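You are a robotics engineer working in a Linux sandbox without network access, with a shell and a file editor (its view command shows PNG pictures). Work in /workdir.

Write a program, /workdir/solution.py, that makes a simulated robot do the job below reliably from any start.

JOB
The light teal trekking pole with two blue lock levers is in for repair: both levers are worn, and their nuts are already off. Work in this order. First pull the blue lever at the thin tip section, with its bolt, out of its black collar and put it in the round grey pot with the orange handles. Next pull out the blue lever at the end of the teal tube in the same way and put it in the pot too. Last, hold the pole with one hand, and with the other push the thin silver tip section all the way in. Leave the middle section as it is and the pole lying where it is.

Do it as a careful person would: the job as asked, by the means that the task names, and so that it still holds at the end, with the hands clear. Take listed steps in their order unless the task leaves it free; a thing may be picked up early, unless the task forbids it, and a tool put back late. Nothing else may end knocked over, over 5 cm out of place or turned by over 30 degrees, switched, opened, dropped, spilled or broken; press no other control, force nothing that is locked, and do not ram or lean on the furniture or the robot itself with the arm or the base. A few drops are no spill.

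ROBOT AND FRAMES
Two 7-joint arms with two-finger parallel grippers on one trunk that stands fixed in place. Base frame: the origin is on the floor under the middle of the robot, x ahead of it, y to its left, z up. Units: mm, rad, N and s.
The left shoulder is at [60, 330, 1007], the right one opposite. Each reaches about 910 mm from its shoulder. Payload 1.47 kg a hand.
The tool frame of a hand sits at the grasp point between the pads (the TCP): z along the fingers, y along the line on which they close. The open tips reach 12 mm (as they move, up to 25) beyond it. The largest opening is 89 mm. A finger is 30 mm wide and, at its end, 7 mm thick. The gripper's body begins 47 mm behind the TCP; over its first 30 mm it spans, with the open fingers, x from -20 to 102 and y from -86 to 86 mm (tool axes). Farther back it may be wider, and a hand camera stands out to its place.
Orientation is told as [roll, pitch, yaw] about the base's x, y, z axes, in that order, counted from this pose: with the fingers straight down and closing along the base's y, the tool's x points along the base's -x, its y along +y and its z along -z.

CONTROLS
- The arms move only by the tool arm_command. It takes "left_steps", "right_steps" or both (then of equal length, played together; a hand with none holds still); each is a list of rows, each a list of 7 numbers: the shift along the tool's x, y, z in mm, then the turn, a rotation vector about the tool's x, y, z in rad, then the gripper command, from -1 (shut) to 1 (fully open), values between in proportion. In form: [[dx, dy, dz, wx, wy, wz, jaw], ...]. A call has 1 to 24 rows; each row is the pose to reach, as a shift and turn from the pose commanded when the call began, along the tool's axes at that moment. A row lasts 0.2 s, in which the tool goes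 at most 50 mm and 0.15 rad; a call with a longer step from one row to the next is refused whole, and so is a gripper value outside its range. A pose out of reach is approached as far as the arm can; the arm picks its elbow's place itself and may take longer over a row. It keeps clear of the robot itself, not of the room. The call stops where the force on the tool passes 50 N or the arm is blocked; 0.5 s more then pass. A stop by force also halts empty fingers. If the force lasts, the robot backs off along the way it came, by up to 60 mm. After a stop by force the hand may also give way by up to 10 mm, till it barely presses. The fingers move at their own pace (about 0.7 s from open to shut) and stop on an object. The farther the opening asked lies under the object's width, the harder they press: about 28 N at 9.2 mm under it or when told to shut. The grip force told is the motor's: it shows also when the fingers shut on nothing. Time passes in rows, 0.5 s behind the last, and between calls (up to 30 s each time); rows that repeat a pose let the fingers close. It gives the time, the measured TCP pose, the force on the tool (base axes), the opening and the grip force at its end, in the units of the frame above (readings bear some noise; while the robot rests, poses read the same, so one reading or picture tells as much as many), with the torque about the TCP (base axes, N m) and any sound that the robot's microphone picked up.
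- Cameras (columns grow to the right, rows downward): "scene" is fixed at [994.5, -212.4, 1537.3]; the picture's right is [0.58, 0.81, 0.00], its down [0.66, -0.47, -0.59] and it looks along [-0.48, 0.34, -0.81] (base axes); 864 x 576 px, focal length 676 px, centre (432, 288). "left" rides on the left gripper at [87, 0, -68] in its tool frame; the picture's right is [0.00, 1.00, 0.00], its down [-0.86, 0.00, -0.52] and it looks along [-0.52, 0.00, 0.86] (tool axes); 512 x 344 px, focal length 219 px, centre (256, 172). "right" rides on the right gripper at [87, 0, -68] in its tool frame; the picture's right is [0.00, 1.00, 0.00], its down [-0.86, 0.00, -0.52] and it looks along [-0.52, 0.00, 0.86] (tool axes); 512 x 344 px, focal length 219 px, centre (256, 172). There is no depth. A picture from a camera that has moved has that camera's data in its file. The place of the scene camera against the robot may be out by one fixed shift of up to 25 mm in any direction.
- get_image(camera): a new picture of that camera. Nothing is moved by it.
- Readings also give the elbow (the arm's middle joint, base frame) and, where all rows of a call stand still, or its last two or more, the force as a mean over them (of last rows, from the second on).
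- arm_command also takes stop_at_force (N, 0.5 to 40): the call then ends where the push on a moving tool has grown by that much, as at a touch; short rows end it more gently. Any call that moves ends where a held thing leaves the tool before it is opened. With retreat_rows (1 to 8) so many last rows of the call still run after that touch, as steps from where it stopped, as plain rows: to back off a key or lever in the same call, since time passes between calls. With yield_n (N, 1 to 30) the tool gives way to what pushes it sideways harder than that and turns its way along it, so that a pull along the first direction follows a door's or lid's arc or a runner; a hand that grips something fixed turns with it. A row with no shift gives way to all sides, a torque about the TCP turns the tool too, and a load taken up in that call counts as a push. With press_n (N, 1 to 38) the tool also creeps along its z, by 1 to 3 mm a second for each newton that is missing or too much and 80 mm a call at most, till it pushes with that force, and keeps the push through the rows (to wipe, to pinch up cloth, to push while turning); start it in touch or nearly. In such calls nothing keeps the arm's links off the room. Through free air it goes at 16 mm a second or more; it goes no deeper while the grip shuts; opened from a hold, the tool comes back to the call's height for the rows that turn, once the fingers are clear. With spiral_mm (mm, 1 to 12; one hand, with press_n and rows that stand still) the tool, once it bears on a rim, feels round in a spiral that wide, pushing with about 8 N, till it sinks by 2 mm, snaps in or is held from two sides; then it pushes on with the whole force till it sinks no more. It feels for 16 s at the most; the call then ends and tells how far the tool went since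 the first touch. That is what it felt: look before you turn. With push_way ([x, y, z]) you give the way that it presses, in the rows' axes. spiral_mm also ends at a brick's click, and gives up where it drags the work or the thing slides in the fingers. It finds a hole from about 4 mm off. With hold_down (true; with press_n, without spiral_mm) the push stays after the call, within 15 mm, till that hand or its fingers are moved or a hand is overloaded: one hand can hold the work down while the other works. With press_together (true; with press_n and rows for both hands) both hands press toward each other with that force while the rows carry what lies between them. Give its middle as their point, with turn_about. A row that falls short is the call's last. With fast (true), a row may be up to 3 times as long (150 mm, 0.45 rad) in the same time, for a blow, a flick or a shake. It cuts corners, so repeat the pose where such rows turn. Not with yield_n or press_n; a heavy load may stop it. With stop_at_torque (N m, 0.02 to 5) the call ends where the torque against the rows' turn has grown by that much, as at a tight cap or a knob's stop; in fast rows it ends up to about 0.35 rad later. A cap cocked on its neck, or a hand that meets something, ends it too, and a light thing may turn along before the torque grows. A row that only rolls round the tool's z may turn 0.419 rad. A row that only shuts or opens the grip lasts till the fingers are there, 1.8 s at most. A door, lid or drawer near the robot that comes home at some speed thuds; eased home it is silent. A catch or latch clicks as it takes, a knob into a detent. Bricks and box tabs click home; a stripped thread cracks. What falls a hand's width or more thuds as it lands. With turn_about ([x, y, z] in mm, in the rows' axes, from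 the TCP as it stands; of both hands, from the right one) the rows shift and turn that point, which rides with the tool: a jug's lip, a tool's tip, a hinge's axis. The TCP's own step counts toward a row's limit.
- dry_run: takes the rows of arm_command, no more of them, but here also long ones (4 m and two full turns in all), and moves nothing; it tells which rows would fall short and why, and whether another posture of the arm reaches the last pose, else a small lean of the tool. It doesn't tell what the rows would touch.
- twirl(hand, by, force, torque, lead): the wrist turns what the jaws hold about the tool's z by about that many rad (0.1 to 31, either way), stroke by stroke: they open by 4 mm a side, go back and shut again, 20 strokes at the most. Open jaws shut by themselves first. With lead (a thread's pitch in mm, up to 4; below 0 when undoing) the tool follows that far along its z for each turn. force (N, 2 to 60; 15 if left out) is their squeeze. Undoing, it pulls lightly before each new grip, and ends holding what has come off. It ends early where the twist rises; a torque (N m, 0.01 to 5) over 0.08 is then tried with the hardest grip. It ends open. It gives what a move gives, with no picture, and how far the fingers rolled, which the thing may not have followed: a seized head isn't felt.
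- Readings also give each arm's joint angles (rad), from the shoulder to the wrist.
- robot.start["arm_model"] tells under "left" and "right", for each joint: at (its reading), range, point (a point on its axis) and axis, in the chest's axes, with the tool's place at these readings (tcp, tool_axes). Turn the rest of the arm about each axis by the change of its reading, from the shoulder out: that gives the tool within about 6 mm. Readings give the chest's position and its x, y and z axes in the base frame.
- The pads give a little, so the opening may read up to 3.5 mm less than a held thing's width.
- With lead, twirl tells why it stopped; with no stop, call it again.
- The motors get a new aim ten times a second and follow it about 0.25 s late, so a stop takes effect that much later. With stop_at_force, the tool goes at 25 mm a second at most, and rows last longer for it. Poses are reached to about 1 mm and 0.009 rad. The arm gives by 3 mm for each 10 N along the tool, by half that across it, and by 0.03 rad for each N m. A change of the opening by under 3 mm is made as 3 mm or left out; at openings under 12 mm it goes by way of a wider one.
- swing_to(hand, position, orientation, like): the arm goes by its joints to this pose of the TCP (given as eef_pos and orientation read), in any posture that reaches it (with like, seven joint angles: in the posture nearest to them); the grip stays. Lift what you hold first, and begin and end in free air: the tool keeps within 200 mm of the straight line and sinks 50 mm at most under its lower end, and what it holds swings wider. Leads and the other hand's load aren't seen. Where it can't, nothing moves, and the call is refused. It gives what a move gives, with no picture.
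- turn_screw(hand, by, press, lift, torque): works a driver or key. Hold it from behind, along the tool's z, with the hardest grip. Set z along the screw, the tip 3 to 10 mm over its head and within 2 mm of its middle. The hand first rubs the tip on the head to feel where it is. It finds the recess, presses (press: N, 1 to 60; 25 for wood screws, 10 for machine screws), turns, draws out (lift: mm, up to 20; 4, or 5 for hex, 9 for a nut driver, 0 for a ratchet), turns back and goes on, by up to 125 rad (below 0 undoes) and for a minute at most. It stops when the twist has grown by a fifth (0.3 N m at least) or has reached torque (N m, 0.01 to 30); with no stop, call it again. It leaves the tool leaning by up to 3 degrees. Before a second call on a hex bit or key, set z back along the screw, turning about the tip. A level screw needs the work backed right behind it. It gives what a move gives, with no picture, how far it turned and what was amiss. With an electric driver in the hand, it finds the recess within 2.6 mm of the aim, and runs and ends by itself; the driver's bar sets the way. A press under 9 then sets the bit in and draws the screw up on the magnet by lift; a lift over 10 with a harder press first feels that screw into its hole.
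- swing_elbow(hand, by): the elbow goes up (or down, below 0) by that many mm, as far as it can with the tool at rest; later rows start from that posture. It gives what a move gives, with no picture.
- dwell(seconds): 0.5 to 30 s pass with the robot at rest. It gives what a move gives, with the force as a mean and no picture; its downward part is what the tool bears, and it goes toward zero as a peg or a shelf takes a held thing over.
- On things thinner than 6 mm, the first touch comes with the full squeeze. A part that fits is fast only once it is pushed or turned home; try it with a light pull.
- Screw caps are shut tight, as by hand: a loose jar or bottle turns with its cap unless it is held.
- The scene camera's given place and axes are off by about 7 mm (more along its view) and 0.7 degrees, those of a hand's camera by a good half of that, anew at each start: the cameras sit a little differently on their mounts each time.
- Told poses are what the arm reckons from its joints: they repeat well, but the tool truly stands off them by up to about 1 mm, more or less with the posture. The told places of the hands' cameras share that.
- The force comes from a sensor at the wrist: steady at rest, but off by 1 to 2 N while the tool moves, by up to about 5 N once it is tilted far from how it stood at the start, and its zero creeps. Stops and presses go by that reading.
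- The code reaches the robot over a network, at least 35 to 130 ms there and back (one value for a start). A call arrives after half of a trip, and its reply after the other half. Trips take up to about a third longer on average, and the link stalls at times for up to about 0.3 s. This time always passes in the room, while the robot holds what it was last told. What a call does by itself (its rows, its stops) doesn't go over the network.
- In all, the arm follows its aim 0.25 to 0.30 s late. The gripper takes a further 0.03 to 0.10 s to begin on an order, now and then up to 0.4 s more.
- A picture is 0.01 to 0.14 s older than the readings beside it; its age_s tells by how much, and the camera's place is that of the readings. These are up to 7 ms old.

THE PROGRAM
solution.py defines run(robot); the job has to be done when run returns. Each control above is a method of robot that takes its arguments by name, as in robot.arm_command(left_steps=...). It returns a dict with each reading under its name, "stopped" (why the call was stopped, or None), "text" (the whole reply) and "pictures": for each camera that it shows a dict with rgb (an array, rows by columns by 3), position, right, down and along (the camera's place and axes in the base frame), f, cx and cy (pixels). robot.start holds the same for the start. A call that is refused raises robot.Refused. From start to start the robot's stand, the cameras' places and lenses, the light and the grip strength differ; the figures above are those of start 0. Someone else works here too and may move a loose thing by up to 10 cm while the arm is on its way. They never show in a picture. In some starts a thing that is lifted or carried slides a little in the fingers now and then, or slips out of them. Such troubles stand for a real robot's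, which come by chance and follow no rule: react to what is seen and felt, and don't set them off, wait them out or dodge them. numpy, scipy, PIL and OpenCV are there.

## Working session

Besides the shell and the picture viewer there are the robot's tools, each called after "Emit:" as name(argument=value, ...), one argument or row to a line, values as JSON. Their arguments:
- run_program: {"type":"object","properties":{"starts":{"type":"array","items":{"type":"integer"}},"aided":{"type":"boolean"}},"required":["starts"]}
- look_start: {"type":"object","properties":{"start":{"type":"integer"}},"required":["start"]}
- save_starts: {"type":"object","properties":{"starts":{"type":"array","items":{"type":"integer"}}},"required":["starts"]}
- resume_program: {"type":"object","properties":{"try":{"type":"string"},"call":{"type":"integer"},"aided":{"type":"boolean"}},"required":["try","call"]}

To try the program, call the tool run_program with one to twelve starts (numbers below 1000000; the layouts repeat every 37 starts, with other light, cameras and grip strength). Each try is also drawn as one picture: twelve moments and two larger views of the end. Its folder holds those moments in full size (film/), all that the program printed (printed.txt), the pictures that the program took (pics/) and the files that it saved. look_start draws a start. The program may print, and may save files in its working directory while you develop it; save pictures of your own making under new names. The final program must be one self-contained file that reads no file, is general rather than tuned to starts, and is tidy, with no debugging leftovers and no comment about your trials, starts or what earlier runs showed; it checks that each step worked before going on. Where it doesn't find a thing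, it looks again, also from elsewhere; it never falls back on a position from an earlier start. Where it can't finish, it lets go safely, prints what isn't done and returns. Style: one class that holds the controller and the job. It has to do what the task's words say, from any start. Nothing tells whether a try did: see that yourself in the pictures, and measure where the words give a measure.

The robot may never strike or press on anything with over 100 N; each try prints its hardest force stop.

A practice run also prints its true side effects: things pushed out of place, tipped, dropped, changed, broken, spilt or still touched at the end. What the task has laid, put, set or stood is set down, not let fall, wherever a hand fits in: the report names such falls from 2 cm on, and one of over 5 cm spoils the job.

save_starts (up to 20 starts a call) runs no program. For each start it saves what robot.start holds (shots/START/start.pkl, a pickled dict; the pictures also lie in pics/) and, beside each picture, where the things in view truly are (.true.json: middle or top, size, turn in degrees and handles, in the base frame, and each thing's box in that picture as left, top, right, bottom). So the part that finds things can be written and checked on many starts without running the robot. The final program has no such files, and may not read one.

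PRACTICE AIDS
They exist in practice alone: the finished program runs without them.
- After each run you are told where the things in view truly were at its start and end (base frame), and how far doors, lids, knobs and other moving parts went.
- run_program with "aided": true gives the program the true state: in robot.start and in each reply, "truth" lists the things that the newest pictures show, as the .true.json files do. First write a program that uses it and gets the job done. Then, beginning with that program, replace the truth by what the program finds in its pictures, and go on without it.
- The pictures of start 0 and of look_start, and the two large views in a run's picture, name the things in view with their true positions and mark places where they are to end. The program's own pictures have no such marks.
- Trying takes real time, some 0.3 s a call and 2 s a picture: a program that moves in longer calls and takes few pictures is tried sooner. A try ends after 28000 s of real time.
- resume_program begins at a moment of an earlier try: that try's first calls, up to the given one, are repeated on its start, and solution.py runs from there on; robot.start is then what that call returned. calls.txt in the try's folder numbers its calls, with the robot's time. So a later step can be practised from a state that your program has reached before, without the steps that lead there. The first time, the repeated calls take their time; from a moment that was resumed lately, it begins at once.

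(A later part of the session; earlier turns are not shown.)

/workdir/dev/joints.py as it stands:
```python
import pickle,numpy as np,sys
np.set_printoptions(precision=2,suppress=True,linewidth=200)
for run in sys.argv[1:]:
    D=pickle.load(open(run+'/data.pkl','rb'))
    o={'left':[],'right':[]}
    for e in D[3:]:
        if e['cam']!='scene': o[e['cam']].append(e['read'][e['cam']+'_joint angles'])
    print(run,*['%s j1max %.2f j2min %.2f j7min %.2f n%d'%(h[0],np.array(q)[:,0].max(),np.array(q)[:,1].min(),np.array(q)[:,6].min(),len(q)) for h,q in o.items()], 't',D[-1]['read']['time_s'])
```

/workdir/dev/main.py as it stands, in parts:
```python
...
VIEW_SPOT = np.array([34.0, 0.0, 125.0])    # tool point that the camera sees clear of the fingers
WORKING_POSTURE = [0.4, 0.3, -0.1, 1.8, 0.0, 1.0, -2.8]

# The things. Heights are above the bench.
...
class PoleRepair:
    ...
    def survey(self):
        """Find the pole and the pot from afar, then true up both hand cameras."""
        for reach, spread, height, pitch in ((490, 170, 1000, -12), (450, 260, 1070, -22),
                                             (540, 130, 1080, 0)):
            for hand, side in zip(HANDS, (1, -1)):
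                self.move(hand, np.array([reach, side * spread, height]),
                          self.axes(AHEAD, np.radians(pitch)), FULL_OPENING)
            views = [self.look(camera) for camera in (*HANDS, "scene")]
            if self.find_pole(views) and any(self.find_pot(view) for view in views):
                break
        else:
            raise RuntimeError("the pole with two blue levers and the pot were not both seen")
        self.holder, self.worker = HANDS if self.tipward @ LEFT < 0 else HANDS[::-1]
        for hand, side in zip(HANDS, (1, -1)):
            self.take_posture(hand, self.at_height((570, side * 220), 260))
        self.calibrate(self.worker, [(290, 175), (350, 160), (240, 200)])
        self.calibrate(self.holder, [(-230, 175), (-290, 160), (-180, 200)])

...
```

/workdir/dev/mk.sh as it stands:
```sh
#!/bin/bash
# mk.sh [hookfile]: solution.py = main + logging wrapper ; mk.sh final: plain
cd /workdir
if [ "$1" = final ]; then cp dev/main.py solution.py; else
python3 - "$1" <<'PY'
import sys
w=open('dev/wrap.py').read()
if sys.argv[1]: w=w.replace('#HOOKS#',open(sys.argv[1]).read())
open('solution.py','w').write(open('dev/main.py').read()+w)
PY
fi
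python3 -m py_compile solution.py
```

Emit:
run_program(
  starts=[984,651,101,1],
)

```text
start 984: the program ran to its end; ended at 178 s after 97 calls; force stops 0; side effects: none; picture: runs/021_start984/film.png
truly, at the start (base frame, mm): pole twelve middle section middle [720.0, 65.0, 722.0], slid to 80.0 (shut 0.0, open 340.0); worn lower lock lever middle [703.0, -113.0, 728.0], turned -90.0 degrees; camping pot middle [575.0, -19.0, 730.0], turned -90.0 degrees; number twelve trekking pole middle [717.0, 247.0, 729.0], turned -90.0 degrees; pole twelve lower section middle [720.0, -110.0, 721.0], slid to 150.0 (shut 0.0, open 330.0); outer pot handle middle [528.0, 47.0, 732.0], turned to 0.0 degrees (shut 0.0, open 115.0); inner pot handle middle [518.0, 29.0, 732.0], turned to 0.0 degrees (shut 0.0, open 115.0); white spare lever handle middle [561.0, -58.0, 722.0], turned to 110.0 degrees (shut 0.0, open 110.0); white spare lever middle [565.0, -45.0, 722.0], turned -79.0 degrees; pole twelve lower thumb nut middle [545.0, -40.0, 714.0], turned -90.0 degrees; cam pad middle [572.0, 22.0, 714.0], turned -48.0 degrees; pole twelve upper thumb nut middle [535.0, -15.0, 714.0], turned -90.0 degrees; spare thumb nut middle [548.0, -1.0, 714.0], turned -68.0 degrees; bare lock bolt middle [597.0, -12.0, 732.0], turned -90.0 degrees; lock collar middle [609.0, -6.0, 725.0], turned -90.0 degrees; pole twelve worn lower lever handle middle [699.0, -114.0, 741.0], turned to 110.0 degrees (shut 0.0, open 110.0)
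truly, at the end (base frame, mm): pole twelve middle section middle [720.0, 65.0, 722.0], slid to 80.1 (shut 0.0, open 340.0); worn lower lock lever middle [600.0, -37.0, 718.0], turned -106.0 degrees; camping pot middle [575.0, -19.0, 730.0], turned -90.0 degrees; number twelve trekking pole middle [717.0, 247.0, 729.0], turned -90.0 degrees; worn upper lock lever middle [604.0, -44.0, 726.0], turned -98.0 degrees; pole twelve lower section middle [720.0, 40.0, 722.0], slid to 0.0 (shut 0.0, open 330.0); outer pot handle middle [528.0, 47.0, 732.0], turned to 0.0 degrees (shut 0.0, open 115.0); white spare lever handle middle [561.0, -58.0, 722.0], turned to 110.0 degrees (shut 0.0, open 110.0); wrist strap middle [721.0, 465.0, 724.0]; inner pot handle middle [518.0, 29.0, 732.0], turned to 0.0 degrees (shut 0.0, open 115.0); white spare lever middle [565.0, -45.0, 722.0], turned -79.0 degrees; pole twelve lower thumb nut middle [545.0, -40.0, 714.0], turned -90.0 degrees; spares drawer middle [612.0, -325.0, 593.0], slid to 0.0 (shut 0.0, open 300.0); pole twelve worn upper lever handle middle [617.0, -46.0, 723.0], turned to 110.0 degrees (shut 0.0, open 110.0); pole twelve upper thumb nut middle [535.0, -15.0, 714.0], turned -90.0 degrees; pole twelve worn lower lever handle middle [613.0, -41.0, 717.0], turned to 110.0 degrees (shut 0.0, open 110.0)
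truly, parts that move: pole twelve middle section slides from 0 (shut) to 340 (open) mm: 80 at the start, 80 to 80.1 on the way, 80.1 at the end; pole twelve lower section slides from 0 (shut) to 330 (open) mm: 150 at the start, -0 to 150 on the way, 0 at the end; outer pot handle turns from 0 (shut) to 115 (open) degrees: 0 at the start, 0 to 0 on the way, 0 at the end; inner pot handle turns from 0 (shut) to 115 (open) degrees: 0 at the start, 0 to 0 on the way, 0 at the end; white spare lever handle turns from 0 (shut) to 110 (open) degrees: 110 at the start, 110 to 110 on the way, 110 at the end; pole twelve worn lower lever handle turns from 0 (shut) to 110 (open) degrees: 110 at the start, 110 to 110 on the way, 110 at the end; pole twelve worn upper lever handle turns from 0 (shut) to 110 (open) degrees: 110 at the start, 110 to 110 on the way, 110 at the end; spares drawer slides from 0 (shut) to 300 (open) mm: 0 at the start, 0 to 0 on the way, 0 at the end
Done: both levers are in the pot and the tip section is in.

start 651: the program ran to its end; ended at 192 s after 103 calls; force stops 0; side effects: none; picture: runs/021_start651/film.png
truly, at the start (base frame, mm): pole twelve middle section middle [720.0, 65.0, 722.0], slid to 80.0 (shut 0.0, open 340.0); camping pot middle [575.0, -18.0, 730.0], turned -90.0 degrees; number twelve trekking pole middle [717.0, 248.0, 729.0], turned -90.0 degrees; pole twelve lower section middle [720.0, -110.0, 721.0], slid to 150.0 (shut 0.0, open 330.0); white spare lever handle middle [561.0, -58.0, 722.0], turned to 110.0 degrees (shut 0.0, open 110.0); pole twelve lower thumb nut middle [545.0, -40.0, 714.0], turned -90.0 degrees; bare lock bolt middle [597.0, -12.0, 732.0], turned -90.0 degrees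; pole twelve upper thumb nut middle [535.0, -15.0, 714.0], turned -90.0 degrees; pole twelve worn lower lever handle middle [699.0, -113.0, 741.0], turned to 110.0 degrees (shut 0.0, open 110.0); outer pot handle middle [528.0, 47.0, 732.0], turned to 0.0 degrees (shut 0.0, open 115.0); spare thumb nut middle [548.0, -1.0, 714.0], turned -68.0 degrees; inner pot handle middle [518.0, 29.0, 732.0], turned to 0.0 degrees (shut 0.0, open 115.0); lock collar middle [609.0, -6.0, 725.0], turned -90.0 degrees; cam pad middle [572.0, 22.0, 714.0], turned -48.0 degrees; pole twelve worn upper lever handle middle [699.0, 8.0, 742.0], turned to 110.0 degrees (shut 0.0, open 110.0); spares drawer middle [612.0, -325.0, 593.0], slid to 0.0 (shut 0.0, open 300.0)
truly, at the end (base frame, mm): pole twelve middle section middle [720.0, 65.0, 722.0], slid to 80.5 (shut 0.0, open 340.0); camping pot middle [575.0, -19.0, 730.0], turned -90.0 degrees; number twelve trekking pole middle [719.0, 248.0, 729.0], turned -91.0 degrees; worn upper lock lever middle [602.0, -41.0, 726.0], turned -113.0 degrees; pole twelve lower section middle [720.0, 40.0, 722.0], slid to 0.0 (shut 0.0, open 330.0); outer pot handle middle [528.0, 47.0, 732.0], turned to 0.0 degrees (shut 0.0, open 115.0); white spare lever handle middle [561.0, -58.0, 722.0], turned to 110.0 degrees (shut 0.0, open 110.0); wrist strap middle [725.0, 465.0, 724.0]; white spare lever middle [565.0, -45.0, 722.0], turned -79.0 degrees; inner pot handle middle [518.0, 29.0, 732.0], turned to 0.0 degrees (shut 0.0, open 115.0); pole twelve lower thumb nut middle [545.0, -40.0, 714.0], turned -90.0 degrees; pole twelve worn upper lever handle middle [613.0, -46.0, 722.0], turned to 110.0 degrees (shut 0.0, open 110.0); spares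 drawer middle [612.0, -325.0, 593.0], slid to 0.0 (shut 0.0, open 300.0); pole twelve worn lower lever handle middle [610.0, -45.0, 717.0], turned to 110.0 degrees (shut 0.0, open 110.0); pole twelve upper thumb nut middle [535.0, -15.0, 714.0], turned -90.0 degrees; cam pad middle [572.0, 22.0, 714.0], turned -48.0 degrees
truly, parts that move: pole twelve middle section slides from 0 (shut) to 340 (open) mm: 80 at the start, 80 to 80.5 on the way, 80.5 at the end; pole twelve lower section slides from 0 (shut) to 330 (open) mm: 150 at the start, -0 to 150 on the way, 0 at the end; white spare lever handle turns from 0 (shut) to 110 (open) degrees: 110 at the start, 110 to 110 on the way, 110 at the end; pole twelve worn lower lever handle turns from 0 (shut) to 110 (open) degrees: 110 at the start, 109.9 to 110 on the way, 110 at the end; outer pot handle turns from 0 (shut) to 115 (open) degrees: 0 at the start, 0 to 0 on the way, 0 at the end; inner pot handle turns from 0 (shut) to 115 (open) degrees: 0 at the start, 0 to 0 on the way, 0 at the end; pole twelve worn upper lever handle turns from 0 (shut) to 110 (open) degrees: 110 at the start, 109.3 to 110 on the way, 110 at the end; spares drawer slides from 0 (shut) to 300 (open) mm: 0 at the start, 0 to 0 on the way, 0 at the end
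Done: both levers are in the pot and the tip section is in.

start 101: the program ran to its end; ended at 185 s after 100 calls; force stops 0; side effects: none; picture: runs/021_start101/film.png
truly, at the start (base frame, mm): pole twelve middle section middle [620.0, 65.0, 722.0], slid to 80.0 (shut 0.0, open 340.0); camping pot middle [475.0, -19.0, 730.0], turned -90.0 degrees; number twelve trekking pole middle [617.0, 247.0, 729.0], turned -90.0 degrees; pole twelve lower section middle [620.0, -110.0, 721.0], slid to 150.0 (shut 0.0, open 330.0); pole twelve worn lower lever handle middle [599.0, -114.0, 741.0], turned to 110.0 degrees (shut 0.0, open 110.0); wrist strap middle [737.0, -205.0, 715.0]; outer pot handle middle [428.0, 47.0, 732.0], turned to 0.0 degrees (shut 0.0, open 115.0); wrist strap middle [774.0, -295.0, 716.0]; inner pot handle middle [418.0, 29.0, 732.0], turned to 0.0 degrees (shut 0.0, open 115.0); wrist strap middle [811.0, -334.0, 726.0]; white spare lever handle middle [461.0, -58.0, 722.0], turned to 110.0 degrees (shut 0.0, open 110.0); bare lock bolt middle [497.0, -12.0, 732.0], turned -90.0 degrees; cam pad middle [472.0, 22.0, 714.0], turned -48.0 degrees; wrist strap middle [834.0, -249.0, 731.0]; wrist strap middle [776.0, -136.0, 716.0]; spare thumb nut middle [448.0, -1.0, 714.0], turned -68.0 degrees
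truly, at the end (base frame, mm): pole twelve middle section middle [619.0, 66.0, 722.0], slid to 79.9 (shut 0.0, open 340.0); worn lower lock lever middle [459.0, -6.0, 718.0], turned -132.0 degrees; camping pot middle [475.0, -19.0, 730.0], turned -90.0 degrees; number twelve trekking pole middle [617.0, 248.0, 729.0], turned -90.0 degrees; worn upper lock lever middle [462.0, -15.0, 727.0], turned -126.0 degrees; pole twelve lower section middle [619.0, 41.0, 722.0], slid to 0.0 (shut 0.0, open 330.0); wrist strap middle [622.0, 465.0, 724.0]; white spare lever handle middle [461.0, -58.0, 722.0], turned to 110.0 degrees (shut 0.0, open 110.0); outer pot handle middle [428.0, 47.0, 732.0], turned to 0.0 degrees (shut 0.0, open 115.0); white spare lever middle [464.0, -45.0, 722.0], turned -78.0 degrees; spares drawer middle [512.0, -325.0, 593.0], slid to 0.0 (shut 0.0, open 300.0); pole twelve lower thumb nut middle [445.0, -40.0, 714.0], turned -90.0 degrees; pole twelve worn upper lever handle middle [472.0, -23.0, 722.0], turned to 110.0 degrees (shut 0.0, open 110.0); wrist strap middle [737.0, -205.0, 715.0]; bare lock bolt middle [496.0, -12.0, 732.0], turned -90.0 degrees; cam pad middle [472.0, 22.0, 714.0], turned -48.0 degrees
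truly, parts that move: pole twelve middle section slides from 0 (shut) to 340 (open) mm: 80 at the start, 79.6 to 80 on the way, 79.9 at the end; pole twelve lower section slides from 0 (shut) to 330 (open) mm: 150 at the start, -0 to 150 on the way, 0 at the end; pole twelve worn lower lever handle turns from 0 (shut) to 110 (open) degrees: 110 at the start, 109.8 to 110 on the way, 110 at the end; outer pot handle turns from 0 (shut) to 115 (open) degrees: 0 at the start, 0 to 0 on the way, 0 at the end; inner pot handle turns from 0 (shut) to 115 (open) degrees: 0 at the start, 0 to 0 on the way, 0 at the end; white spare lever handle turns from 0 (shut) to 110 (open) degrees: 110 at the start, 110 to 110 on the way, 110 at the end; pole twelve worn upper lever handle turns from 0 (shut) to 110 (open) degrees: 110 at the start, 109.3 to 110 on the way, 110 at the end; spares drawer slides from 0 (shut) to 300 (open) mm: 0 at the start, 0 to 0 on the way, 0 at the end
Done: both levers are in the pot and the tip section is in.

start 1: the program ran to its end; ended at 185 s after 101 calls; force stops 0; side effects: none; picture: runs/021_start1/film.png
truly, at the start (base frame, mm): pole twelve middle section middle [670.0, 15.0, 722.0], slid to 80.0 (shut 0.0, open 340.0); camping pot middle [525.0, -68.0, 730.0], turned -90.0 degrees; number twelve trekking pole middle [667.0, 198.0, 729.0], turned -90.0 degrees; pole twelve lower section middle [670.0, -160.0, 721.0], slid to 150.0 (shut 0.0, open 330.0); white spare lever handle middle [511.0, -108.0, 722.0], turned to 110.0 degrees (shut 0.0, open 110.0); white spare lever middle [515.0, -95.0, 722.0], turned -79.0 degrees; pole twelve lower thumb nut middle [495.0, -90.0, 714.0], turned -90.0 degrees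; pole twelve worn lower lever handle middle [649.0, -163.0, 741.0], turned to 110.0 degrees (shut 0.0, open 110.0); bare lock bolt middle [547.0, -62.0, 732.0], turned -90.0 degrees; pole twelve upper thumb nut middle [485.0, -65.0, 714.0], turned -90.0 degrees; spare thumb nut middle [498.0, -51.0, 714.0], turned -68.0 degrees; lock collar middle [559.0, -56.0, 725.0], turned -90.0 degrees; inner pot handle middle [468.0, -21.0, 732.0], turned to 0.0 degrees (shut 0.0, open 115.0); outer pot handle middle [478.0, -3.0, 732.0], turned to 0.0 degrees (shut 0.0, open 115.0); wrist strap middle [670.0, 415.0, 724.0]; cam pad middle [522.0, -28.0, 714.0], turned -48.0 degrees
truly, at the end (base frame, mm): pole twelve middle section middle [668.0, 16.0, 722.0], slid to 79.5 (shut 0.0, open 340.0); worn lower lock lever middle [557.0, -94.0, 718.0], turned -75.0 degrees; camping pot middle [525.0, -68.0, 730.0], turned -90.0 degrees; number twelve trekking pole middle [666.0, 198.0, 729.0], turned -90.0 degrees; pole twelve lower section middle [668.0, -9.0, 722.0], slid to 0.0 (shut 0.0, open 330.0); wrist strap middle [670.0, 416.0, 724.0]; white spare lever handle middle [511.0, -108.0, 722.0], turned to 110.0 degrees (shut 0.0, open 110.0); white spare lever middle [515.0, -95.0, 722.0], turned -79.0 degrees; pole twelve lower thumb nut middle [495.0, -90.0, 714.0], turned -90.0 degrees; pole twelve worn upper lever handle middle [542.0, -87.0, 728.0], turned to 110.0 degrees (shut 0.0, open 110.0); pole twelve worn lower lever handle middle [570.0, -91.0, 717.0], turned to 109.9 degrees (shut 0.0, open 110.0); bare lock bolt middle [547.0, -62.0, 732.0], turned -90.0 degrees; pole twelve upper thumb nut middle [485.0, -65.0, 714.0], turned -90.0 degrees; spare thumb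 nut middle [498.0, -51.0, 714.0], turned -68.0 degrees; lock collar middle [559.0, -56.0, 725.0], turned -90.0 degrees; inner pot handle middle [468.0, -21.0, 732.0], turned to 0.0 degrees (shut 0.0, open 115.0)
truly, parts that move: pole twelve middle section slides from 0 (shut) to 340 (open) mm: 80 at the start, 79.1 to 80 on the way, 79.5 at the end; pole twelve lower section slides from 0 (shut) to 330 (open) mm: 150 at the start, -0 to 150 on the way, 0 at the end; white spare lever handle turns from 0 (shut) to 110 (open) degrees: 110 at the start, 110 to 110 on the way, 110 at the end; pole twelve worn lower lever handle turns from 0 (shut) to 110 (open) degrees: 110 at the start, 109.9 to 110 on the way, 109.9 at the end; inner pot handle turns from 0 (shut) to 115 (open) degrees: 0 at the start, 0 to 0 on the way, 0 at the end; outer pot handle turns from 0 (shut) to 115 (open) degrees: 0 at the start, 0 to 0 on the way, 0 at the end; pole twelve worn upper lever handle turns from 0 (shut) to 110 (open) degrees: 110 at the start, 109.9 to 110 on the way, 110 at the end; spares drawer slides from 0 (shut) to 300 (open) mm: 0 at the start, 0 to 0 on the way, 0 at the end
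Done: both levers are in the pot and the tip section is in.
```

```bash
cd /workdir && python3 dev/joints.py runs/021_*; grep -h "take_posture\|gained\|find_stray" runs/021_*/log.txt | cut -c1-200; python3 dev/joints.py runs/020_*;  grep -h "gained" runs/020_*/log.txt | cut -c1-200
```

```text
runs/021_start1 l j1max 0.48 j2min 0.07 j7min -2.88 n4 r j1max 0.02 j2min 0.03 j7min -3.06 n14 t 168.4
runs/021_start101 l j1max 0.46 j2min -0.06 j7min -3.00 n3 r j1max 0.53 j2min -0.11 j7min -2.90 n14 t 168.2
runs/021_start651 l j1max 0.42 j2min 0.20 j7min -3.02 n4 r j1max 0.50 j2min 0.20 j7min -2.99 n14 t 174.6
runs/021_start984 l j1max 0.42 j2min 0.22 j7min -3.02 n3 r j1max 0.54 j2min 0.22 j7min -3.01 n13 t 161.8
  take_posture(left,[570.  220.  983.7]) -> None | t6 [569.6, 219.9, 983.1] [0.248, 0.166, -0.037, 1.791, 0.005, 1.189, -2.934] None
  take_posture(right,[ 570.  -220.   983.7]) -> None | t8 [570.5, -219.6, 983.3] [0.255, 0.166, -0.044, 1.792, 0.005, 1.185, -2.932] None
  pot_has_gained_lever() -> True | area 641
  pot_has_gained_lever() -> True | area 1266
  take_posture(left,[570.  220.  971.3]) -> None | t5 [569.8, 219.2, 971.2] [0.26, 0.171, -0.051, 1.819, 0.012, 1.152, -2.936] None
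  take_posture(right,[ 570.  -220.   971.3]) -> None | t8 [570.1, -219.6, 971.7] [0.258, 0.169, -0.049, 1.822, 0.009, 1.15, -2.934] None
  pot_has_gained_lever() -> True | area 638
  pot_has_gained_lever() -> True | area 774
  take_posture(left,[570.  220.  974.6]) -> None | t6 [570.7, 219.6, 974.6] [0.262, 0.173, -0.052, 1.808, 0.012, 1.166, -2.936] None
  take_posture(right,[ 570.  -220.   974.6]) -> None | t7 [570.3, -220.3, 974.9] [0.218, 0.171, -0.007, 1.808, 0.0, 1.166, -2.929] None
  pot_has_gained_lever() -> True | area 691
  pot_has_gained_lever() -> True | area 799
  take_posture(left,[570.  220.  973.8]) -> None | t6 [569.7, 219.8, 973.9] [0.262, 0.168, -0.054, 1.817, 0.012, 1.157, -2.937] None
  take_posture(right,[ 570.  -220.   973.8]) -> None | t8 [570.5, -220.0, 973.5] [0.276, 0.173, -0.07, 1.812, 0.014, 1.161, -2.941] None
  pot_has_gained_lever() -> True | area 627
  pot_has_gained_lever() -> True | area 728
runs/020_start1095 l j1max 0.49 j2min 0.20 j7min -3.06 n4 r j1max 0.68 j2min 0.21 j7min -3.05 n14 t 164.4
runs/020_start207 l j1max 0.48 j2min 0.22 j7min -3.06 n3 r j1max 0.65 j2min 0.22 j7min -3.06 n13 t 164.0
runs/020_start2206 l j1max 0.68 j2min -0.07 j7min -2.97 n3 r j1max 1.29 j2min -0.18 j7min -2.89 n13 t 164.4
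runs/020_start318 l j1max 0.49 j2min 0.21 j7min -3.06 n4 r j1max 0.64 j2min 0.21 j7min -3.06 n13 t 160.0
runs/020_start3317 l j1max 0.57 j2min 0.13 j7min -3.05 n3 r j1max 0.91 j2min 0.13 j7min -3.06 n13 t 161.8
runs/020_start429 l j1max 0.48 j2min 0.22 j7min -3.06 n3 r j1max 0.12 j2min 0.51 j7min -2.57 n14 t 161.3
runs/020_start4428 l j1max 0.60 j2min 0.08 j7min -2.91 n4 r j1max 2.97 j2min -1.07 j7min -2.75 n14 t 162.4
runs/020_start540 l j1max 0.47 j2min 0.26 j7min -3.06 n3 r j1max 0.60 j2min 0.26 j7min -3.06 n13 t 166.3
runs/020_start651 l j1max 3.06 j2min -1.24 j7min -2.57 n4 r j1max 0.51 j2min 0.20 j7min -3.00 n13 t 165.5
runs/020_start762 l j1max 0.42 j2min 0.22 j7min -3.03 n4 r j1max 0.68 j2min 0.22 j7min -3.06 n13 t 162.0
runs/020_start873 l j1max 0.48 j2min 0.23 j7min -3.06 n3 r j1max 0.05 j2min 0.72 j7min -2.45 n13 t 159.6
runs/020_start984 l j1max 0.51 j2min 0.23 j7min -3.06 n3 r j1max 3.07 j2min -1.64 j7min -2.62 n18 t 173.8
  pot_has_gained_lever() -> True | area 529
  pot_has_gained_lever() -> True | area 1148
  pot_has_gained_lever() -> True | area 669
  pot_has_gained_lever() -> True | area 1102
  pot_has_gained_lever() -> True | area 679
  pot_has_gained_lever() -> True | area 1606
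  pot_has_gained_lever() -> True | area 687
  pot_has_gained_lever() -> True | area 1266
  pot_has_gained_lever() -> True | area 619
  pot_has_gained_lever() -> True | area 1231
  pot_has_gained_lever() -> True | area 651
  pot_has_gained_lever() -> True | area 1205
  pot_has_gained_lever() -> True | area 504
  pot_has_gained_lever() -> True | area 1027
  pot_has_gained_lever() -> True | area 619
  pot_has_gained_lever() -> True | area 1244
  pot_has_gained_lever() -> True | area 810
  pot_has_gained_lever() -> True | area 2796
  pot_has_gained_lever() -> True | area 537
  pot_has_gained_lever() -> True | area 1042
  pot_has_gained_lever() -> True | area 650
  pot_has_gained_lever() -> True | area 766
  pot_has_gained_lever() -> True | area 615
  pot_has_gained_lever() -> False | area 649
```

```bash
cd /workdir && python3 - <<'E'
s=open('dev/main.py').read()
s=s.replace('''WORKING_POSTURE = [0.4, 0.3, -0.1, 1.8, 0.0, 1.0, -2.8]
''','''WORKING_POSTURE = [0.4, 0.3, -0.1, 1.8, 0.0, 1.0, -2.8]   # joint angles, alike for both arms
''')
s=s.replace('''        """Find the pole and the pot from afar, then true up both hand cameras."""''','''        """Find the pole and the pot from afar, then ready both arms and true up their cameras."""''')
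open('dev/main.py','w').write(s)
E
dev/mk.sh final; cmp solution.py dev/main.py && tail -5 solution.py; python3 -m pyflakes solution.py 2>&1 | head; awk 'length>115' solution.py | head
```

```text
            self.move(hand, self.at_height(here, TRAVEL_HEIGHT), step=15)


def run(robot):
    PoleRepair(robot).run()
python3.13: No module named pyflakes
```

Emit:
run_program(
  starts=[5001,5002,5003,5004,5005,5006,5007,5008,5009,5010,5011,5012],
)

```text
start 5001: the program ran to its end; ended at 191 s after 102 calls; force stops 0; side effects: none; picture: runs/022_start5001/film.png
truly, at the start (base frame, mm): pole twelve middle section middle [670.0, 15.0, 722.0], slid to 80.0 (shut 0.0, open 340.0); camping pot middle [525.0, -69.0, 730.0], turned -90.0 degrees; number twelve trekking pole middle [667.0, 197.0, 729.0], turned -90.0 degrees; pole twelve lower section middle [670.0, -160.0, 721.0], slid to 150.0 (shut 0.0, open 330.0); pole twelve worn upper lever handle middle [649.0, -43.0, 742.0], turned to 110.0 degrees (shut 0.0, open 110.0); outer pot handle middle [478.0, -3.0, 732.0], turned to 0.0 degrees (shut 0.0, open 115.0); inner pot handle middle [468.0, -21.0, 732.0], turned to 0.0 degrees (shut 0.0, open 115.0); cam pad middle [522.0, -28.0, 714.0], turned -48.0 degrees; bare lock bolt middle [547.0, -62.0, 732.0], turned -90.0 degrees; lock collar middle [559.0, -56.0, 725.0], turned -90.0 degrees; wrist strap middle [670.0, 415.0, 724.0]; spare thumb nut middle [498.0, -51.0, 714.0], turned -68.0 degrees; pole twelve upper thumb nut middle [485.0, -65.0, 714.0], turned -90.0 degrees; tool drawer middle [562.0, 162.0, 593.0], slid to 0.0 (shut 0.0, open 300.0); white spare lever middle [515.0, -95.0, 722.0], turned -79.0 degrees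; wrist strap middle [793.0, -29.0, 715.0]
truly, at the end (base frame, mm): pole twelve middle section middle [668.0, 15.0, 722.0], slid to 80.6 (shut 0.0, open 340.0); worn lower lock lever middle [557.0, -95.0, 718.0], turned -75.0 degrees; camping pot middle [525.0, -69.0, 730.0], turned -90.0 degrees; number twelve trekking pole middle [666.0, 198.0, 729.0], turned -90.0 degrees; worn upper lock lever middle [495.0, -54.0, 723.0], turned -134.0 degrees; pole twelve lower section middle [669.0, -10.0, 722.0], slid to 0.0 (shut 0.0, open 330.0); wrist strap middle [669.0, 415.0, 724.0]; white spare lever handle middle [511.0, -108.0, 722.0], turned to 110.0 degrees (shut 0.0, open 110.0); white spare lever middle [515.0, -95.0, 722.0], turned -79.0 degrees; pole twelve lower thumb nut middle [495.0, -90.0, 714.0], turned -90.0 degrees; pole twelve worn lower lever handle middle [570.0, -92.0, 717.0], turned to 110.0 degrees (shut 0.0, open 110.0); bare lock bolt middle [546.0, -62.0, 732.0], turned -90.0 degrees; pole twelve upper thumb nut middle [484.0, -67.0, 714.0], turned -90.0 degrees; pole twelve worn upper lever handle middle [505.0, -63.0, 720.0], turned to 110.0 degrees (shut 0.0, open 110.0); lock collar middle [559.0, -56.0, 725.0], turned -90.0 degrees; spare thumb nut middle [498.0, -50.0, 715.0], turned -66.0 degrees
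truly, parts that move: pole twelve middle section slides from 0 (shut) to 340 (open) mm: 80 at the start, 80 to 80.6 on the way, 80.6 at the end; pole twelve lower section slides from 0 (shut) to 330 (open) mm: 150 at the start, -0 to 150 on the way, 0 at the end; pole twelve worn upper lever handle turns from 0 (shut) to 110 (open) degrees: 110 at the start, 109.8 to 110 on the way, 110 at the end; outer pot handle turns from 0 (shut) to 115 (open) degrees: 0 at the start, 0 to 0 on the way, 0 at the end; inner pot handle turns from 0 (shut) to 115 (open) degrees: 0 at the start, 0 to 0 on the way, 0 at the end; tool drawer slides from 0 (shut) to 300 (open) mm: 0 at the start, 0 to 0 on the way, 0 at the end; white spare lever handle turns from 0 (shut) to 110 (open) degrees: 110 at the start, 110 to 110 on the way, 110 at the end; pole twelve worn lower lever handle turns from 0 (shut) to 110 (open) degrees: 110 at the start, 109.9 to 110 on the way, 110 at the end
Done: both levers are in the pot and the tip section is in.

start 5002: the program ran to its end; ended at 198 s after 105 calls; force stops 0; side effects: none; picture: runs/022_start5002/film.png
truly, at the start (base frame, mm): pole twelve middle section middle [720.0, 65.0, 722.0], slid to 80.0 (shut 0.0, open 340.0); camping pot middle [575.0, -19.0, 730.0], turned -90.0 degrees; number twelve trekking pole middle [717.0, 247.0, 729.0], turned -90.0 degrees; pole twelve lower section middle [720.0, -110.0, 721.0], slid to 150.0 (shut 0.0, open 330.0); outer pot handle middle [528.0, 47.0, 732.0], turned to 0.0 degrees (shut 0.0, open 115.0); inner pot handle middle [518.0, 29.0, 732.0], turned to 0.0 degrees (shut 0.0, open 115.0); white spare lever handle middle [561.0, -58.0, 722.0], turned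 to 110.0 degrees (shut 0.0, open 110.0); pole twelve lower thumb nut middle [545.0, -40.0, 714.0], turned -90.0 degrees; cam pad middle [572.0, 22.0, 714.0], turned -48.0 degrees; spare thumb nut middle [548.0, -1.0, 714.0], turned -68.0 degrees; pole twelve upper thumb nut middle [535.0, -15.0, 714.0], turned -90.0 degrees; bare lock bolt middle [597.0, -12.0, 732.0], turned -90.0 degrees; lock collar middle [609.0, -6.0, 725.0], turned -90.0 degrees; pole twelve worn lower lever handle middle [699.0, -114.0, 741.0], turned to 110.0 degrees (shut 0.0, open 110.0); pole twelve worn upper lever handle middle [699.0, 7.0, 742.0], turned to 110.0 degrees (shut 0.0, open 110.0)
truly, at the end (base frame, mm): pole twelve middle section middle [719.0, 65.0, 722.0], slid to 80.1 (shut 0.0, open 340.0); worn lower lock lever middle [594.0, -61.0, 718.0], turned -88.0 degrees; camping pot middle [575.0, -19.0, 730.0], turned -90.0 degrees; number twelve trekking pole middle [717.0, 248.0, 729.0], turned -90.0 degrees; worn upper lock lever middle [562.0, 14.0, 718.0], turned -165.0 degrees; pole twelve lower section middle [719.0, 40.0, 722.0], slid to 0.0 (shut 0.0, open 330.0); outer pot handle middle [528.0, 47.0, 732.0], turned to 0.0 degrees (shut 0.0, open 115.0); white spare lever handle middle [561.0, -58.0, 722.0], turned to 110.0 degrees (shut 0.0, open 110.0); wrist strap middle [722.0, 465.0, 724.0]; inner pot handle middle [518.0, 29.0, 732.0], turned to 0.0 degrees (shut 0.0, open 115.0); white spare lever middle [565.0, -45.0, 722.0], turned -79.0 degrees; pole twelve lower thumb nut middle [545.0, -40.0, 714.0], turned -90.0 degrees; pole twelve worn lower lever handle middle [607.0, -61.0, 717.0], turned to 110.0 degrees (shut 0.0, open 110.0); spares drawer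 middle [612.0, -325.0, 593.0], slid to 0.0 (shut 0.0, open 300.0); pole twelve upper thumb nut middle [535.0, -15.0, 714.0], turned -90.0 degrees; cam pad middle [572.0, 22.0, 714.0], turned -47.0 degrees
truly, parts that move: pole twelve middle section slides from 0 (shut) to 340 (open) mm: 80 at the start, 80 to 80.2 on the way, 80.1 at the end; pole twelve lower section slides from 0 (shut) to 330 (open) mm: 150 at the start, -0 to 150 on the way, 0 at the end; outer pot handle turns from 0 (shut) to 115 (open) degrees: 0 at the start, 0 to 0 on the way, 0 at the end; inner pot handle turns from 0 (shut) to 115 (open) degrees: 0 at the start, 0 to 0 on the way, 0 at the end; white spare lever handle turns from 0 (shut) to 110 (open) degrees: 110 at the start, 110 to 110 on the way, 110 at the end; pole twelve worn lower lever handle turns from 0 (shut) to 110 (open) degrees: 110 at the start, 109.9 to 110 on the way, 110 at the end; pole twelve worn upper lever handle turns from 0 (shut) to 110 (open) degrees: 110 at the start, 110 to 110 on the way, 110 at the end; tool drawer slides from 0 (shut) to 300 (open) mm: 0 at the start, 0 to 0 on the way, 0 at the end
Done: both levers are in the pot and the tip section is in.

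start 5003: the program ran to its end; ended at 187 s after 100 calls; force stops 0; side effects: none; picture: runs/022_start5003/film.png
truly, at the start (base frame, mm): pole twelve middle section middle [620.0, 65.0, 722.0], slid to 80.0 (shut 0.0, open 340.0); camping pot middle [475.0, -19.0, 730.0], turned -90.0 degrees; number twelve trekking pole middle [617.0, 247.0, 729.0], turned -90.0 degrees; pole twelve lower section middle [620.0, -110.0, 721.0], slid to 150.0 (shut 0.0, open 330.0); outer pot handle middle [428.0, 47.0, 732.0], turned to 0.0 degrees (shut 0.0, open 115.0); inner pot handle middle [418.0, 29.0, 732.0], turned to 0.0 degrees (shut 0.0, open 115.0); pole twelve worn lower lever handle middle [599.0, -114.0, 741.0], turned to 110.0 degrees (shut 0.0, open 110.0); cam pad middle [472.0, 22.0, 714.0], turned -48.0 degrees; white spare lever handle middle [461.0, -58.0, 722.0], turned to 110.0 degrees (shut 0.0, open 110.0); bare lock bolt middle [497.0, -12.0, 732.0], turned -90.0 degrees; white spare lever middle [465.0, -45.0, 722.0], turned -79.0 degrees; lock collar middle [509.0, -6.0, 725.0], turned -90.0 degrees; pole twelve worn upper lever handle middle [599.0, 7.0, 742.0], turned to 110.0 degrees (shut 0.0, open 110.0); spare thumb nut middle [448.0, -1.0, 714.0], turned -68.0 degrees; pole twelve lower thumb nut middle [445.0, -40.0, 714.0], turned -90.0 degrees; pole twelve upper thumb nut middle [435.0, -15.0, 714.0], turned -90.0 degrees
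truly, at the end (base frame, mm): pole twelve middle section middle [619.0, 65.0, 722.0], slid to 80.3 (shut 0.0, open 340.0); worn lower lock lever middle [439.0, -8.0, 722.0], turned -123.0 degrees; camping pot middle [475.0, -19.0, 730.0], turned -90.0 degrees; number twelve trekking pole middle [617.0, 248.0, 729.0], turned -90.0 degrees; worn upper lock lever middle [473.0, -27.0, 718.0], turned -111.0 degrees; pole twelve lower section middle [620.0, 40.0, 722.0], slid to 0.0 (shut 0.0, open 330.0); wrist strap middle [621.0, 465.0, 724.0]; outer pot handle middle [428.0, 47.0, 732.0], turned to 0.0 degrees (shut 0.0, open 115.0); white spare lever handle middle [449.0, -53.0, 719.0], turned to 110.0 degrees (shut 0.0, open 110.0); spares drawer middle [512.0, -325.0, 593.0], slid to 0.0 (shut 0.0, open 300.0); white spare lever middle [457.0, -42.0, 718.0], turned -39.0 degrees; inner pot handle middle [418.0, 29.0, 732.0], turned to 0.0 degrees (shut 0.0, open 115.0); pole twelve lower thumb nut middle [445.0, -40.0, 714.0], turned -91.0 degrees; pole twelve worn upper lever handle middle [486.0, -32.0, 717.0], turned to 110.0 degrees (shut 0.0, open 110.0); wrist strap middle [737.0, -205.0, 715.0]; bare lock bolt middle [496.0, -12.0, 732.0], turned -90.0 degrees
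truly, parts that move: pole twelve middle section slides from 0 (shut) to 340 (open) mm: 80 at the start, 80 to 80.4 on the way, 80.3 at the end; pole twelve lower section slides from 0 (shut) to 330 (open) mm: 150 at the start, -0 to 150 on the way, 0 at the end; outer pot handle turns from 0 (shut) to 115 (open) degrees: 0 at the start, 0 to 0 on the way, 0 at the end; inner pot handle turns from 0 (shut) to 115 (open) degrees: 0 at the start, 0 to 0 on the way, 0 at the end; pole twelve worn lower lever handle turns from 0 (shut) to 110 (open) degrees: 110 at the start, 109.9 to 110 on the way, 110 at the end; white spare lever handle turns from 0 (shut) to 110 (open) degrees: 110 at the start, 110 to 110 on the way, 110 at the end; pole twelve worn upper lever handle turns from 0 (shut) to 110 (open) degrees: 110 at the start, 109.9 to 110 on the way, 110 at the end; spares drawer slides from 0 (shut) to 300 (open) mm: 0 at the start, 0 to 0 on the way, 0 at the end
Done: both levers are in the pot and the tip section is in.

start 5004: the program ran to its end; ended at 185 s after 101 calls; force stops 0; side effects: none; picture: runs/022_start5004/film.png
truly, at the start (base frame, mm): pole twelve middle section middle [670.0, 65.0, 722.0], slid to 80.0 (shut 0.0, open 340.0); camping pot middle [525.0, -19.0, 730.0], turned -90.0 degrees; number twelve trekking pole middle [667.0, 247.0, 729.0], turned -90.0 degrees; pole twelve lower section middle [670.0, -110.0, 721.0], slid to 150.0 (shut 0.0, open 330.0); white spare lever handle middle [511.0, -58.0, 722.0], turned to 110.0 degrees (shut 0.0, open 110.0); outer pot handle middle [478.0, 47.0, 732.0], turned to 0.0 degrees (shut 0.0, open 115.0); pole twelve lower thumb nut middle [495.0, -40.0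, 714.0], turned -90.0 degrees; inner pot handle middle [468.0, 29.0, 732.0], turned to 0.0 degrees (shut 0.0, open 115.0); bare lock bolt middle [547.0, -12.0, 732.0], turned -90.0 degrees; pole twelve upper thumb nut middle [485.0, -15.0, 714.0], turned -90.0 degrees; pole twelve worn lower lever handle middle [649.0, -114.0, 741.0], turned to 110.0 degrees (shut 0.0, open 110.0); spare thumb nut middle [498.0, -1.0, 714.0], turned -68.0 degrees; lock collar middle [559.0, -6.0, 725.0], turned -90.0 degrees; cam pad middle [522.0, 22.0, 714.0], turned -48.0 degrees; pole twelve worn upper lever handle middle [649.0, 7.0, 742.0], turned to 110.0 degrees (shut 0.0, open 110.0)
truly, at the end (base frame, mm): pole twelve middle section middle [668.0, 65.0, 722.0], slid to 80.2 (shut 0.0, open 340.0); camping pot middle [525.0, -19.0, 730.0], turned -90.0 degrees; number twelve trekking pole middle [666.0, 248.0, 729.0], turned -90.0 degrees; worn upper lock lever middle [532.0, -59.0, 716.0], turned -69.0 degrees; pole twelve lower section middle [668.0, 40.0, 722.0], slid to 0.0 (shut 0.0, open 330.0); wrist strap middle [669.0, 465.0, 724.0]; outer pot handle middle [478.0, 47.0, 732.0], turned to 0.0 degrees (shut 0.0, open 115.0); white spare lever handle middle [511.0, -58.0, 722.0], turned to 110.0 degrees (shut 0.0, open 110.0); white spare lever middle [515.0, -45.0, 722.0], turned -79.0 degrees; pole twelve worn upper lever handle middle [544.0, -55.0, 720.0], turned to 110.0 degrees (shut 0.0, open 110.0); inner pot handle middle [468.0, 29.0, 732.0], turned to 0.0 degrees (shut 0.0, open 115.0); pole twelve lower thumb nut middle [495.0, -40.0, 714.0], turned -90.0 degrees; spares drawer middle [562.0, -325.0, 593.0], slid to 0.0 (shut 0.0, open 300.0); pole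 twelve worn lower lever handle middle [565.0, -43.0, 721.0], turned to 109.9 degrees (shut 0.0, open 110.0); bare lock bolt middle [546.0, -12.0, 732.0], turned -90.0 degrees; cam pad middle [522.0, 22.0, 714.0], turned -48.0 degrees
truly, parts that move: pole twelve middle section slides from 0 (shut) to 340 (open) mm: 80 at the start, 79.9 to 80.2 on the way, 80.2 at the end; pole twelve lower section slides from 0 (shut) to 330 (open) mm: 150 at the start, -0 to 150 on the way, 0 at the end; white spare lever handle turns from 0 (shut) to 110 (open) degrees: 110 at the start, 110 to 110 on the way, 110 at the end; outer pot handle turns from 0 (shut) to 115 (open) degrees: 0 at the start, 0 to 0 on the way, 0 at the end; inner pot handle turns from 0 (shut) to 115 (open) degrees: 0 at the start, 0 to 0 on the way, 0 at the end; pole twelve worn lower lever handle turns from 0 (shut) to 110 (open) degrees: 110 at the start, 109.9 to 110 on the way, 109.9 at the end; pole twelve worn upper lever handle turns from 0 (shut) to 110 (open) degrees: 110 at the start, 110 to 110 on the way, 110 at the end; tool drawer slides from 0 (shut) to 300 (open) mm: 0 at the start, 0 to 0 on the way, 0 at the end
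Done: both levers are in the pot and the tip section is in.

start 5005: the program ran to its end; ended at 182 s after 97 calls; force stops 0; side effects: none; picture: runs/022_start5005/film.png
truly, at the start (base frame, mm): pole twelve middle section middle [670.0, 115.0, 722.0], slid to 80.0 (shut 0.0, open 340.0); camping pot middle [525.0, 31.0, 730.0], turned -90.0 degrees; number twelve trekking pole middle [667.0, 297.0, 729.0], turned -90.0 degrees; pole twelve lower section middle [670.0, -60.0, 721.0], slid to 150.0 (shut 0.0, open 330.0); white spare lever handle middle [511.0, -8.0, 722.0], turned to 110.0 degrees (shut 0.0, open 110.0); white spare lever middle [515.0, 5.0, 722.0], turned -79.0 degrees; outer pot handle middle [478.0, 97.0, 732.0], turned to 0.0 degrees (shut 0.0, open 115.0); pole twelve lower thumb nut middle [495.0, 10.0, 714.0], turned -90.0 degrees; bare lock bolt middle [547.0, 38.0, 732.0], turned -90.0 degrees; inner pot handle middle [468.0, 79.0, 732.0], turned to 0.0 degrees (shut 0.0, open 115.0); pole twelve upper thumb nut middle [485.0, 35.0, 714.0], turned -90.0 degrees; pole twelve worn lower lever handle middle [649.0, -64.0, 741.0], turned to 110.0 degrees (shut 0.0, open 110.0); spare thumb nut middle [498.0, 49.0, 714.0], turned -68.0 degrees; lock collar middle [559.0, 44.0, 725.0], turned -90.0 degrees; cam pad middle [522.0, 72.0, 714.0], turned -48.0 degrees; wrist strap middle [670.0, 515.0, 724.0]
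truly, at the end (base frame, mm): pole twelve middle section middle [669.0, 115.0, 722.0], slid to 79.7 (shut 0.0, open 340.0); worn lower lock lever middle [556.0, -5.0, 718.0], turned -70.0 degrees; camping pot middle [525.0, 31.0, 730.0], turned -90.0 degrees; number twelve trekking pole middle [666.0, 298.0, 729.0], turned -90.0 degrees; worn upper lock lever middle [539.0, 14.0, 717.0], turned -90.0 degrees; pole twelve lower section middle [669.0, 91.0, 722.0], slid to 0.0 (shut 0.0, open 330.0); outer pot handle middle [478.0, 97.0, 732.0], turned to 0.0 degrees (shut 0.0, open 115.0); inner pot handle middle [468.0, 79.0, 732.0], turned to 0.0 degrees (shut 0.0, open 115.0); cam pad middle [522.0, 72.0, 714.0], turned -48.0 degrees; wrist strap middle [670.0, 515.0, 724.0]; spare thumb nut middle [498.0, 49.0, 714.0], turned -68.0 degrees; bare lock bolt middle [547.0, 38.0, 732.0], turned -90.0 degrees; lock collar middle [559.0, 44.0, 725.0], turned -90.0 degrees; pole twelve upper thumb nut middle [485.0, 35.0, 714.0], turned -90.0 degrees; spares drawer middle [562.0, -275.0, 593.0], slid to 0.0 (shut 0.0, open 300.0); tool drawer middle [562.0, 262.0, 593.0], slid to 0.0 (shut 0.0, open 300.0)
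truly, parts that move: pole twelve middle section slides from 0 (shut) to 340 (open) mm: 80 at the start, 79.7 to 80 on the way, 79.7 at the end; pole twelve lower section slides from 0 (shut) to 330 (open) mm: 150 at the start, -0 to 150 on the way, 0 at the end; white spare lever handle turns from 0 (shut) to 110 (open) degrees: 110 at the start, 110 to 110 on the way, 110 at the end; outer pot handle turns from 0 (shut) to 115 (open) degrees: 0 at the start, 0 to 0 on the way, 0 at the end; inner pot handle turns from 0 (shut) to 115 (open) degrees: 0 at the start, 0 to 0 on the way, 0 at the end; pole twelve worn lower lever handle turns from 0 (shut) to 110 (open) degrees: 110 at the start, 110 to 110 on the way, 110 at the end; pole twelve worn upper lever handle turns from 0 (shut) to 110 (open) degrees: 110 at the start, 110 to 110 on the way, 110 at the end; spares drawer slides from 0 (shut) to 300 (open) mm: 0 at the start, 0 to 0 on the way, 0 at the end
Done: both levers are in the pot and the tip section is in.

start 5006: the program ran to its end; ended at 184 s after 98 calls; force stops 0; side effects: none; picture: runs/022_start5006/film.png
truly, at the start (base frame, mm): pole twelve middle section middle [670.0, 15.0, 722.0], slid to 80.0 (shut 0.0, open 340.0); camping pot middle [525.0, -69.0, 730.0], turned -90.0 degrees; number twelve trekking pole middle [667.0, 197.0, 729.0], turned -90.0 degrees; pole twelve lower section middle [670.0, -160.0, 721.0], slid to 150.0 (shut 0.0, open 330.0); white spare lever handle middle [511.0, -108.0, 722.0], turned to 110.0 degrees (shut 0.0, open 110.0); pole twelve lower thumb nut middle [495.0, -90.0, 714.0], turned -90.0 degrees; pole twelve upper thumb nut middle [485.0, -65.0, 714.0], turned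 -90.0 degrees; bare lock bolt middle [547.0, -62.0, 732.0], turned -90.0 degrees; outer pot handle middle [478.0, -3.0, 732.0], turned to 0.0 degrees (shut 0.0, open 115.0); inner pot handle middle [468.0, -21.0, 732.0], turned to 0.0 degrees (shut 0.0, open 115.0); spare thumb nut middle [498.0, -51.0, 714.0], turned -68.0 degrees; lock collar middle [559.0, -56.0, 725.0], turned -90.0 degrees; pole twelve worn lower lever handle middle [649.0, -164.0, 741.0], turned to 110.0 degrees (shut 0.0, open 110.0); cam pad middle [522.0, -28.0, 714.0], turned -48.0 degrees; pole twelve worn upper lever handle middle [649.0, -43.0, 742.0], turned to 110.0 degrees (shut 0.0, open 110.0)
truly, at the end (base frame, mm): pole twelve middle section middle [670.0, 15.0, 722.0], slid to 80.6 (shut 0.0, open 340.0); camping pot middle [525.0, -69.0, 730.0], turned -90.0 degrees; number twelve trekking pole middle [669.0, 198.0, 729.0], turned -91.0 degrees; worn upper lock lever middle [544.0, -98.0, 718.0], turned -70.0 degrees; pole twelve lower section middle [670.0, -10.0, 722.0], slid to 0.0 (shut 0.0, open 330.0); white spare lever handle middle [511.0, -108.0, 722.0], turned to 110.0 degrees (shut 0.0, open 110.0); wrist strap middle [675.0, 415.0, 724.0]; white spare lever middle [515.0, -95.0, 722.0], turned -79.0 degrees; pole twelve lower thumb nut middle [495.0, -90.0, 714.0], turned -90.0 degrees; pole twelve worn upper lever handle middle [556.0, -96.0, 724.0], turned to 110.0 degrees (shut 0.0, open 110.0); pole twelve worn lower lever handle middle [568.0, -90.0, 721.0], turned to 110.0 degrees (shut 0.0, open 110.0); bare lock bolt middle [546.0, -62.0, 732.0], turned -90.0 degrees; pole twelve upper thumb nut middle [485.0, -65.0, 714.0], turned -90.0 degrees; spare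 thumb nut middle [498.0, -51.0, 714.0], turned -68.0 degrees; lock collar middle [559.0, -56.0, 725.0], turned -90.0 degrees; inner pot handle middle [468.0, -21.0, 732.0], turned to 0.0 degrees (shut 0.0, open 115.0)
truly, parts that move: pole twelve middle section slides from 0 (shut) to 340 (open) mm: 80 at the start, 80 to 80.6 on the way, 80.6 at the end; pole twelve lower section slides from 0 (shut) to 330 (open) mm: 150 at the start, -0 to 150 on the way, 0 at the end; white spare lever handle turns from 0 (shut) to 110 (open) degrees: 110 at the start, 110 to 110 on the way, 110 at the end; outer pot handle turns from 0 (shut) to 115 (open) degrees: 0 at the start, 0 to 0 on the way, 0 at the end; inner pot handle turns from 0 (shut) to 115 (open) degrees: 0 at the start, 0 to 0 on the way, 0 at the end; pole twelve worn lower lever handle turns from 0 (shut) to 110 (open) degrees: 110 at the start, 109.9 to 110 on the way, 110 at the end; pole twelve worn upper lever handle turns from 0 (shut) to 110 (open) degrees: 110 at the start, 109.9 to 110 on the way, 110 at the end; spares drawer slides from 0 (shut) to 300 (open) mm: 0 at the start, 0 to 0 on the way, 0 at the end
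Done: both levers are in the pot and the tip section is in.

start 5007: the program ran to its end; ended at 182 s after 101 calls; force stops 0; side effects: none; picture: runs/022_start5007/film.png
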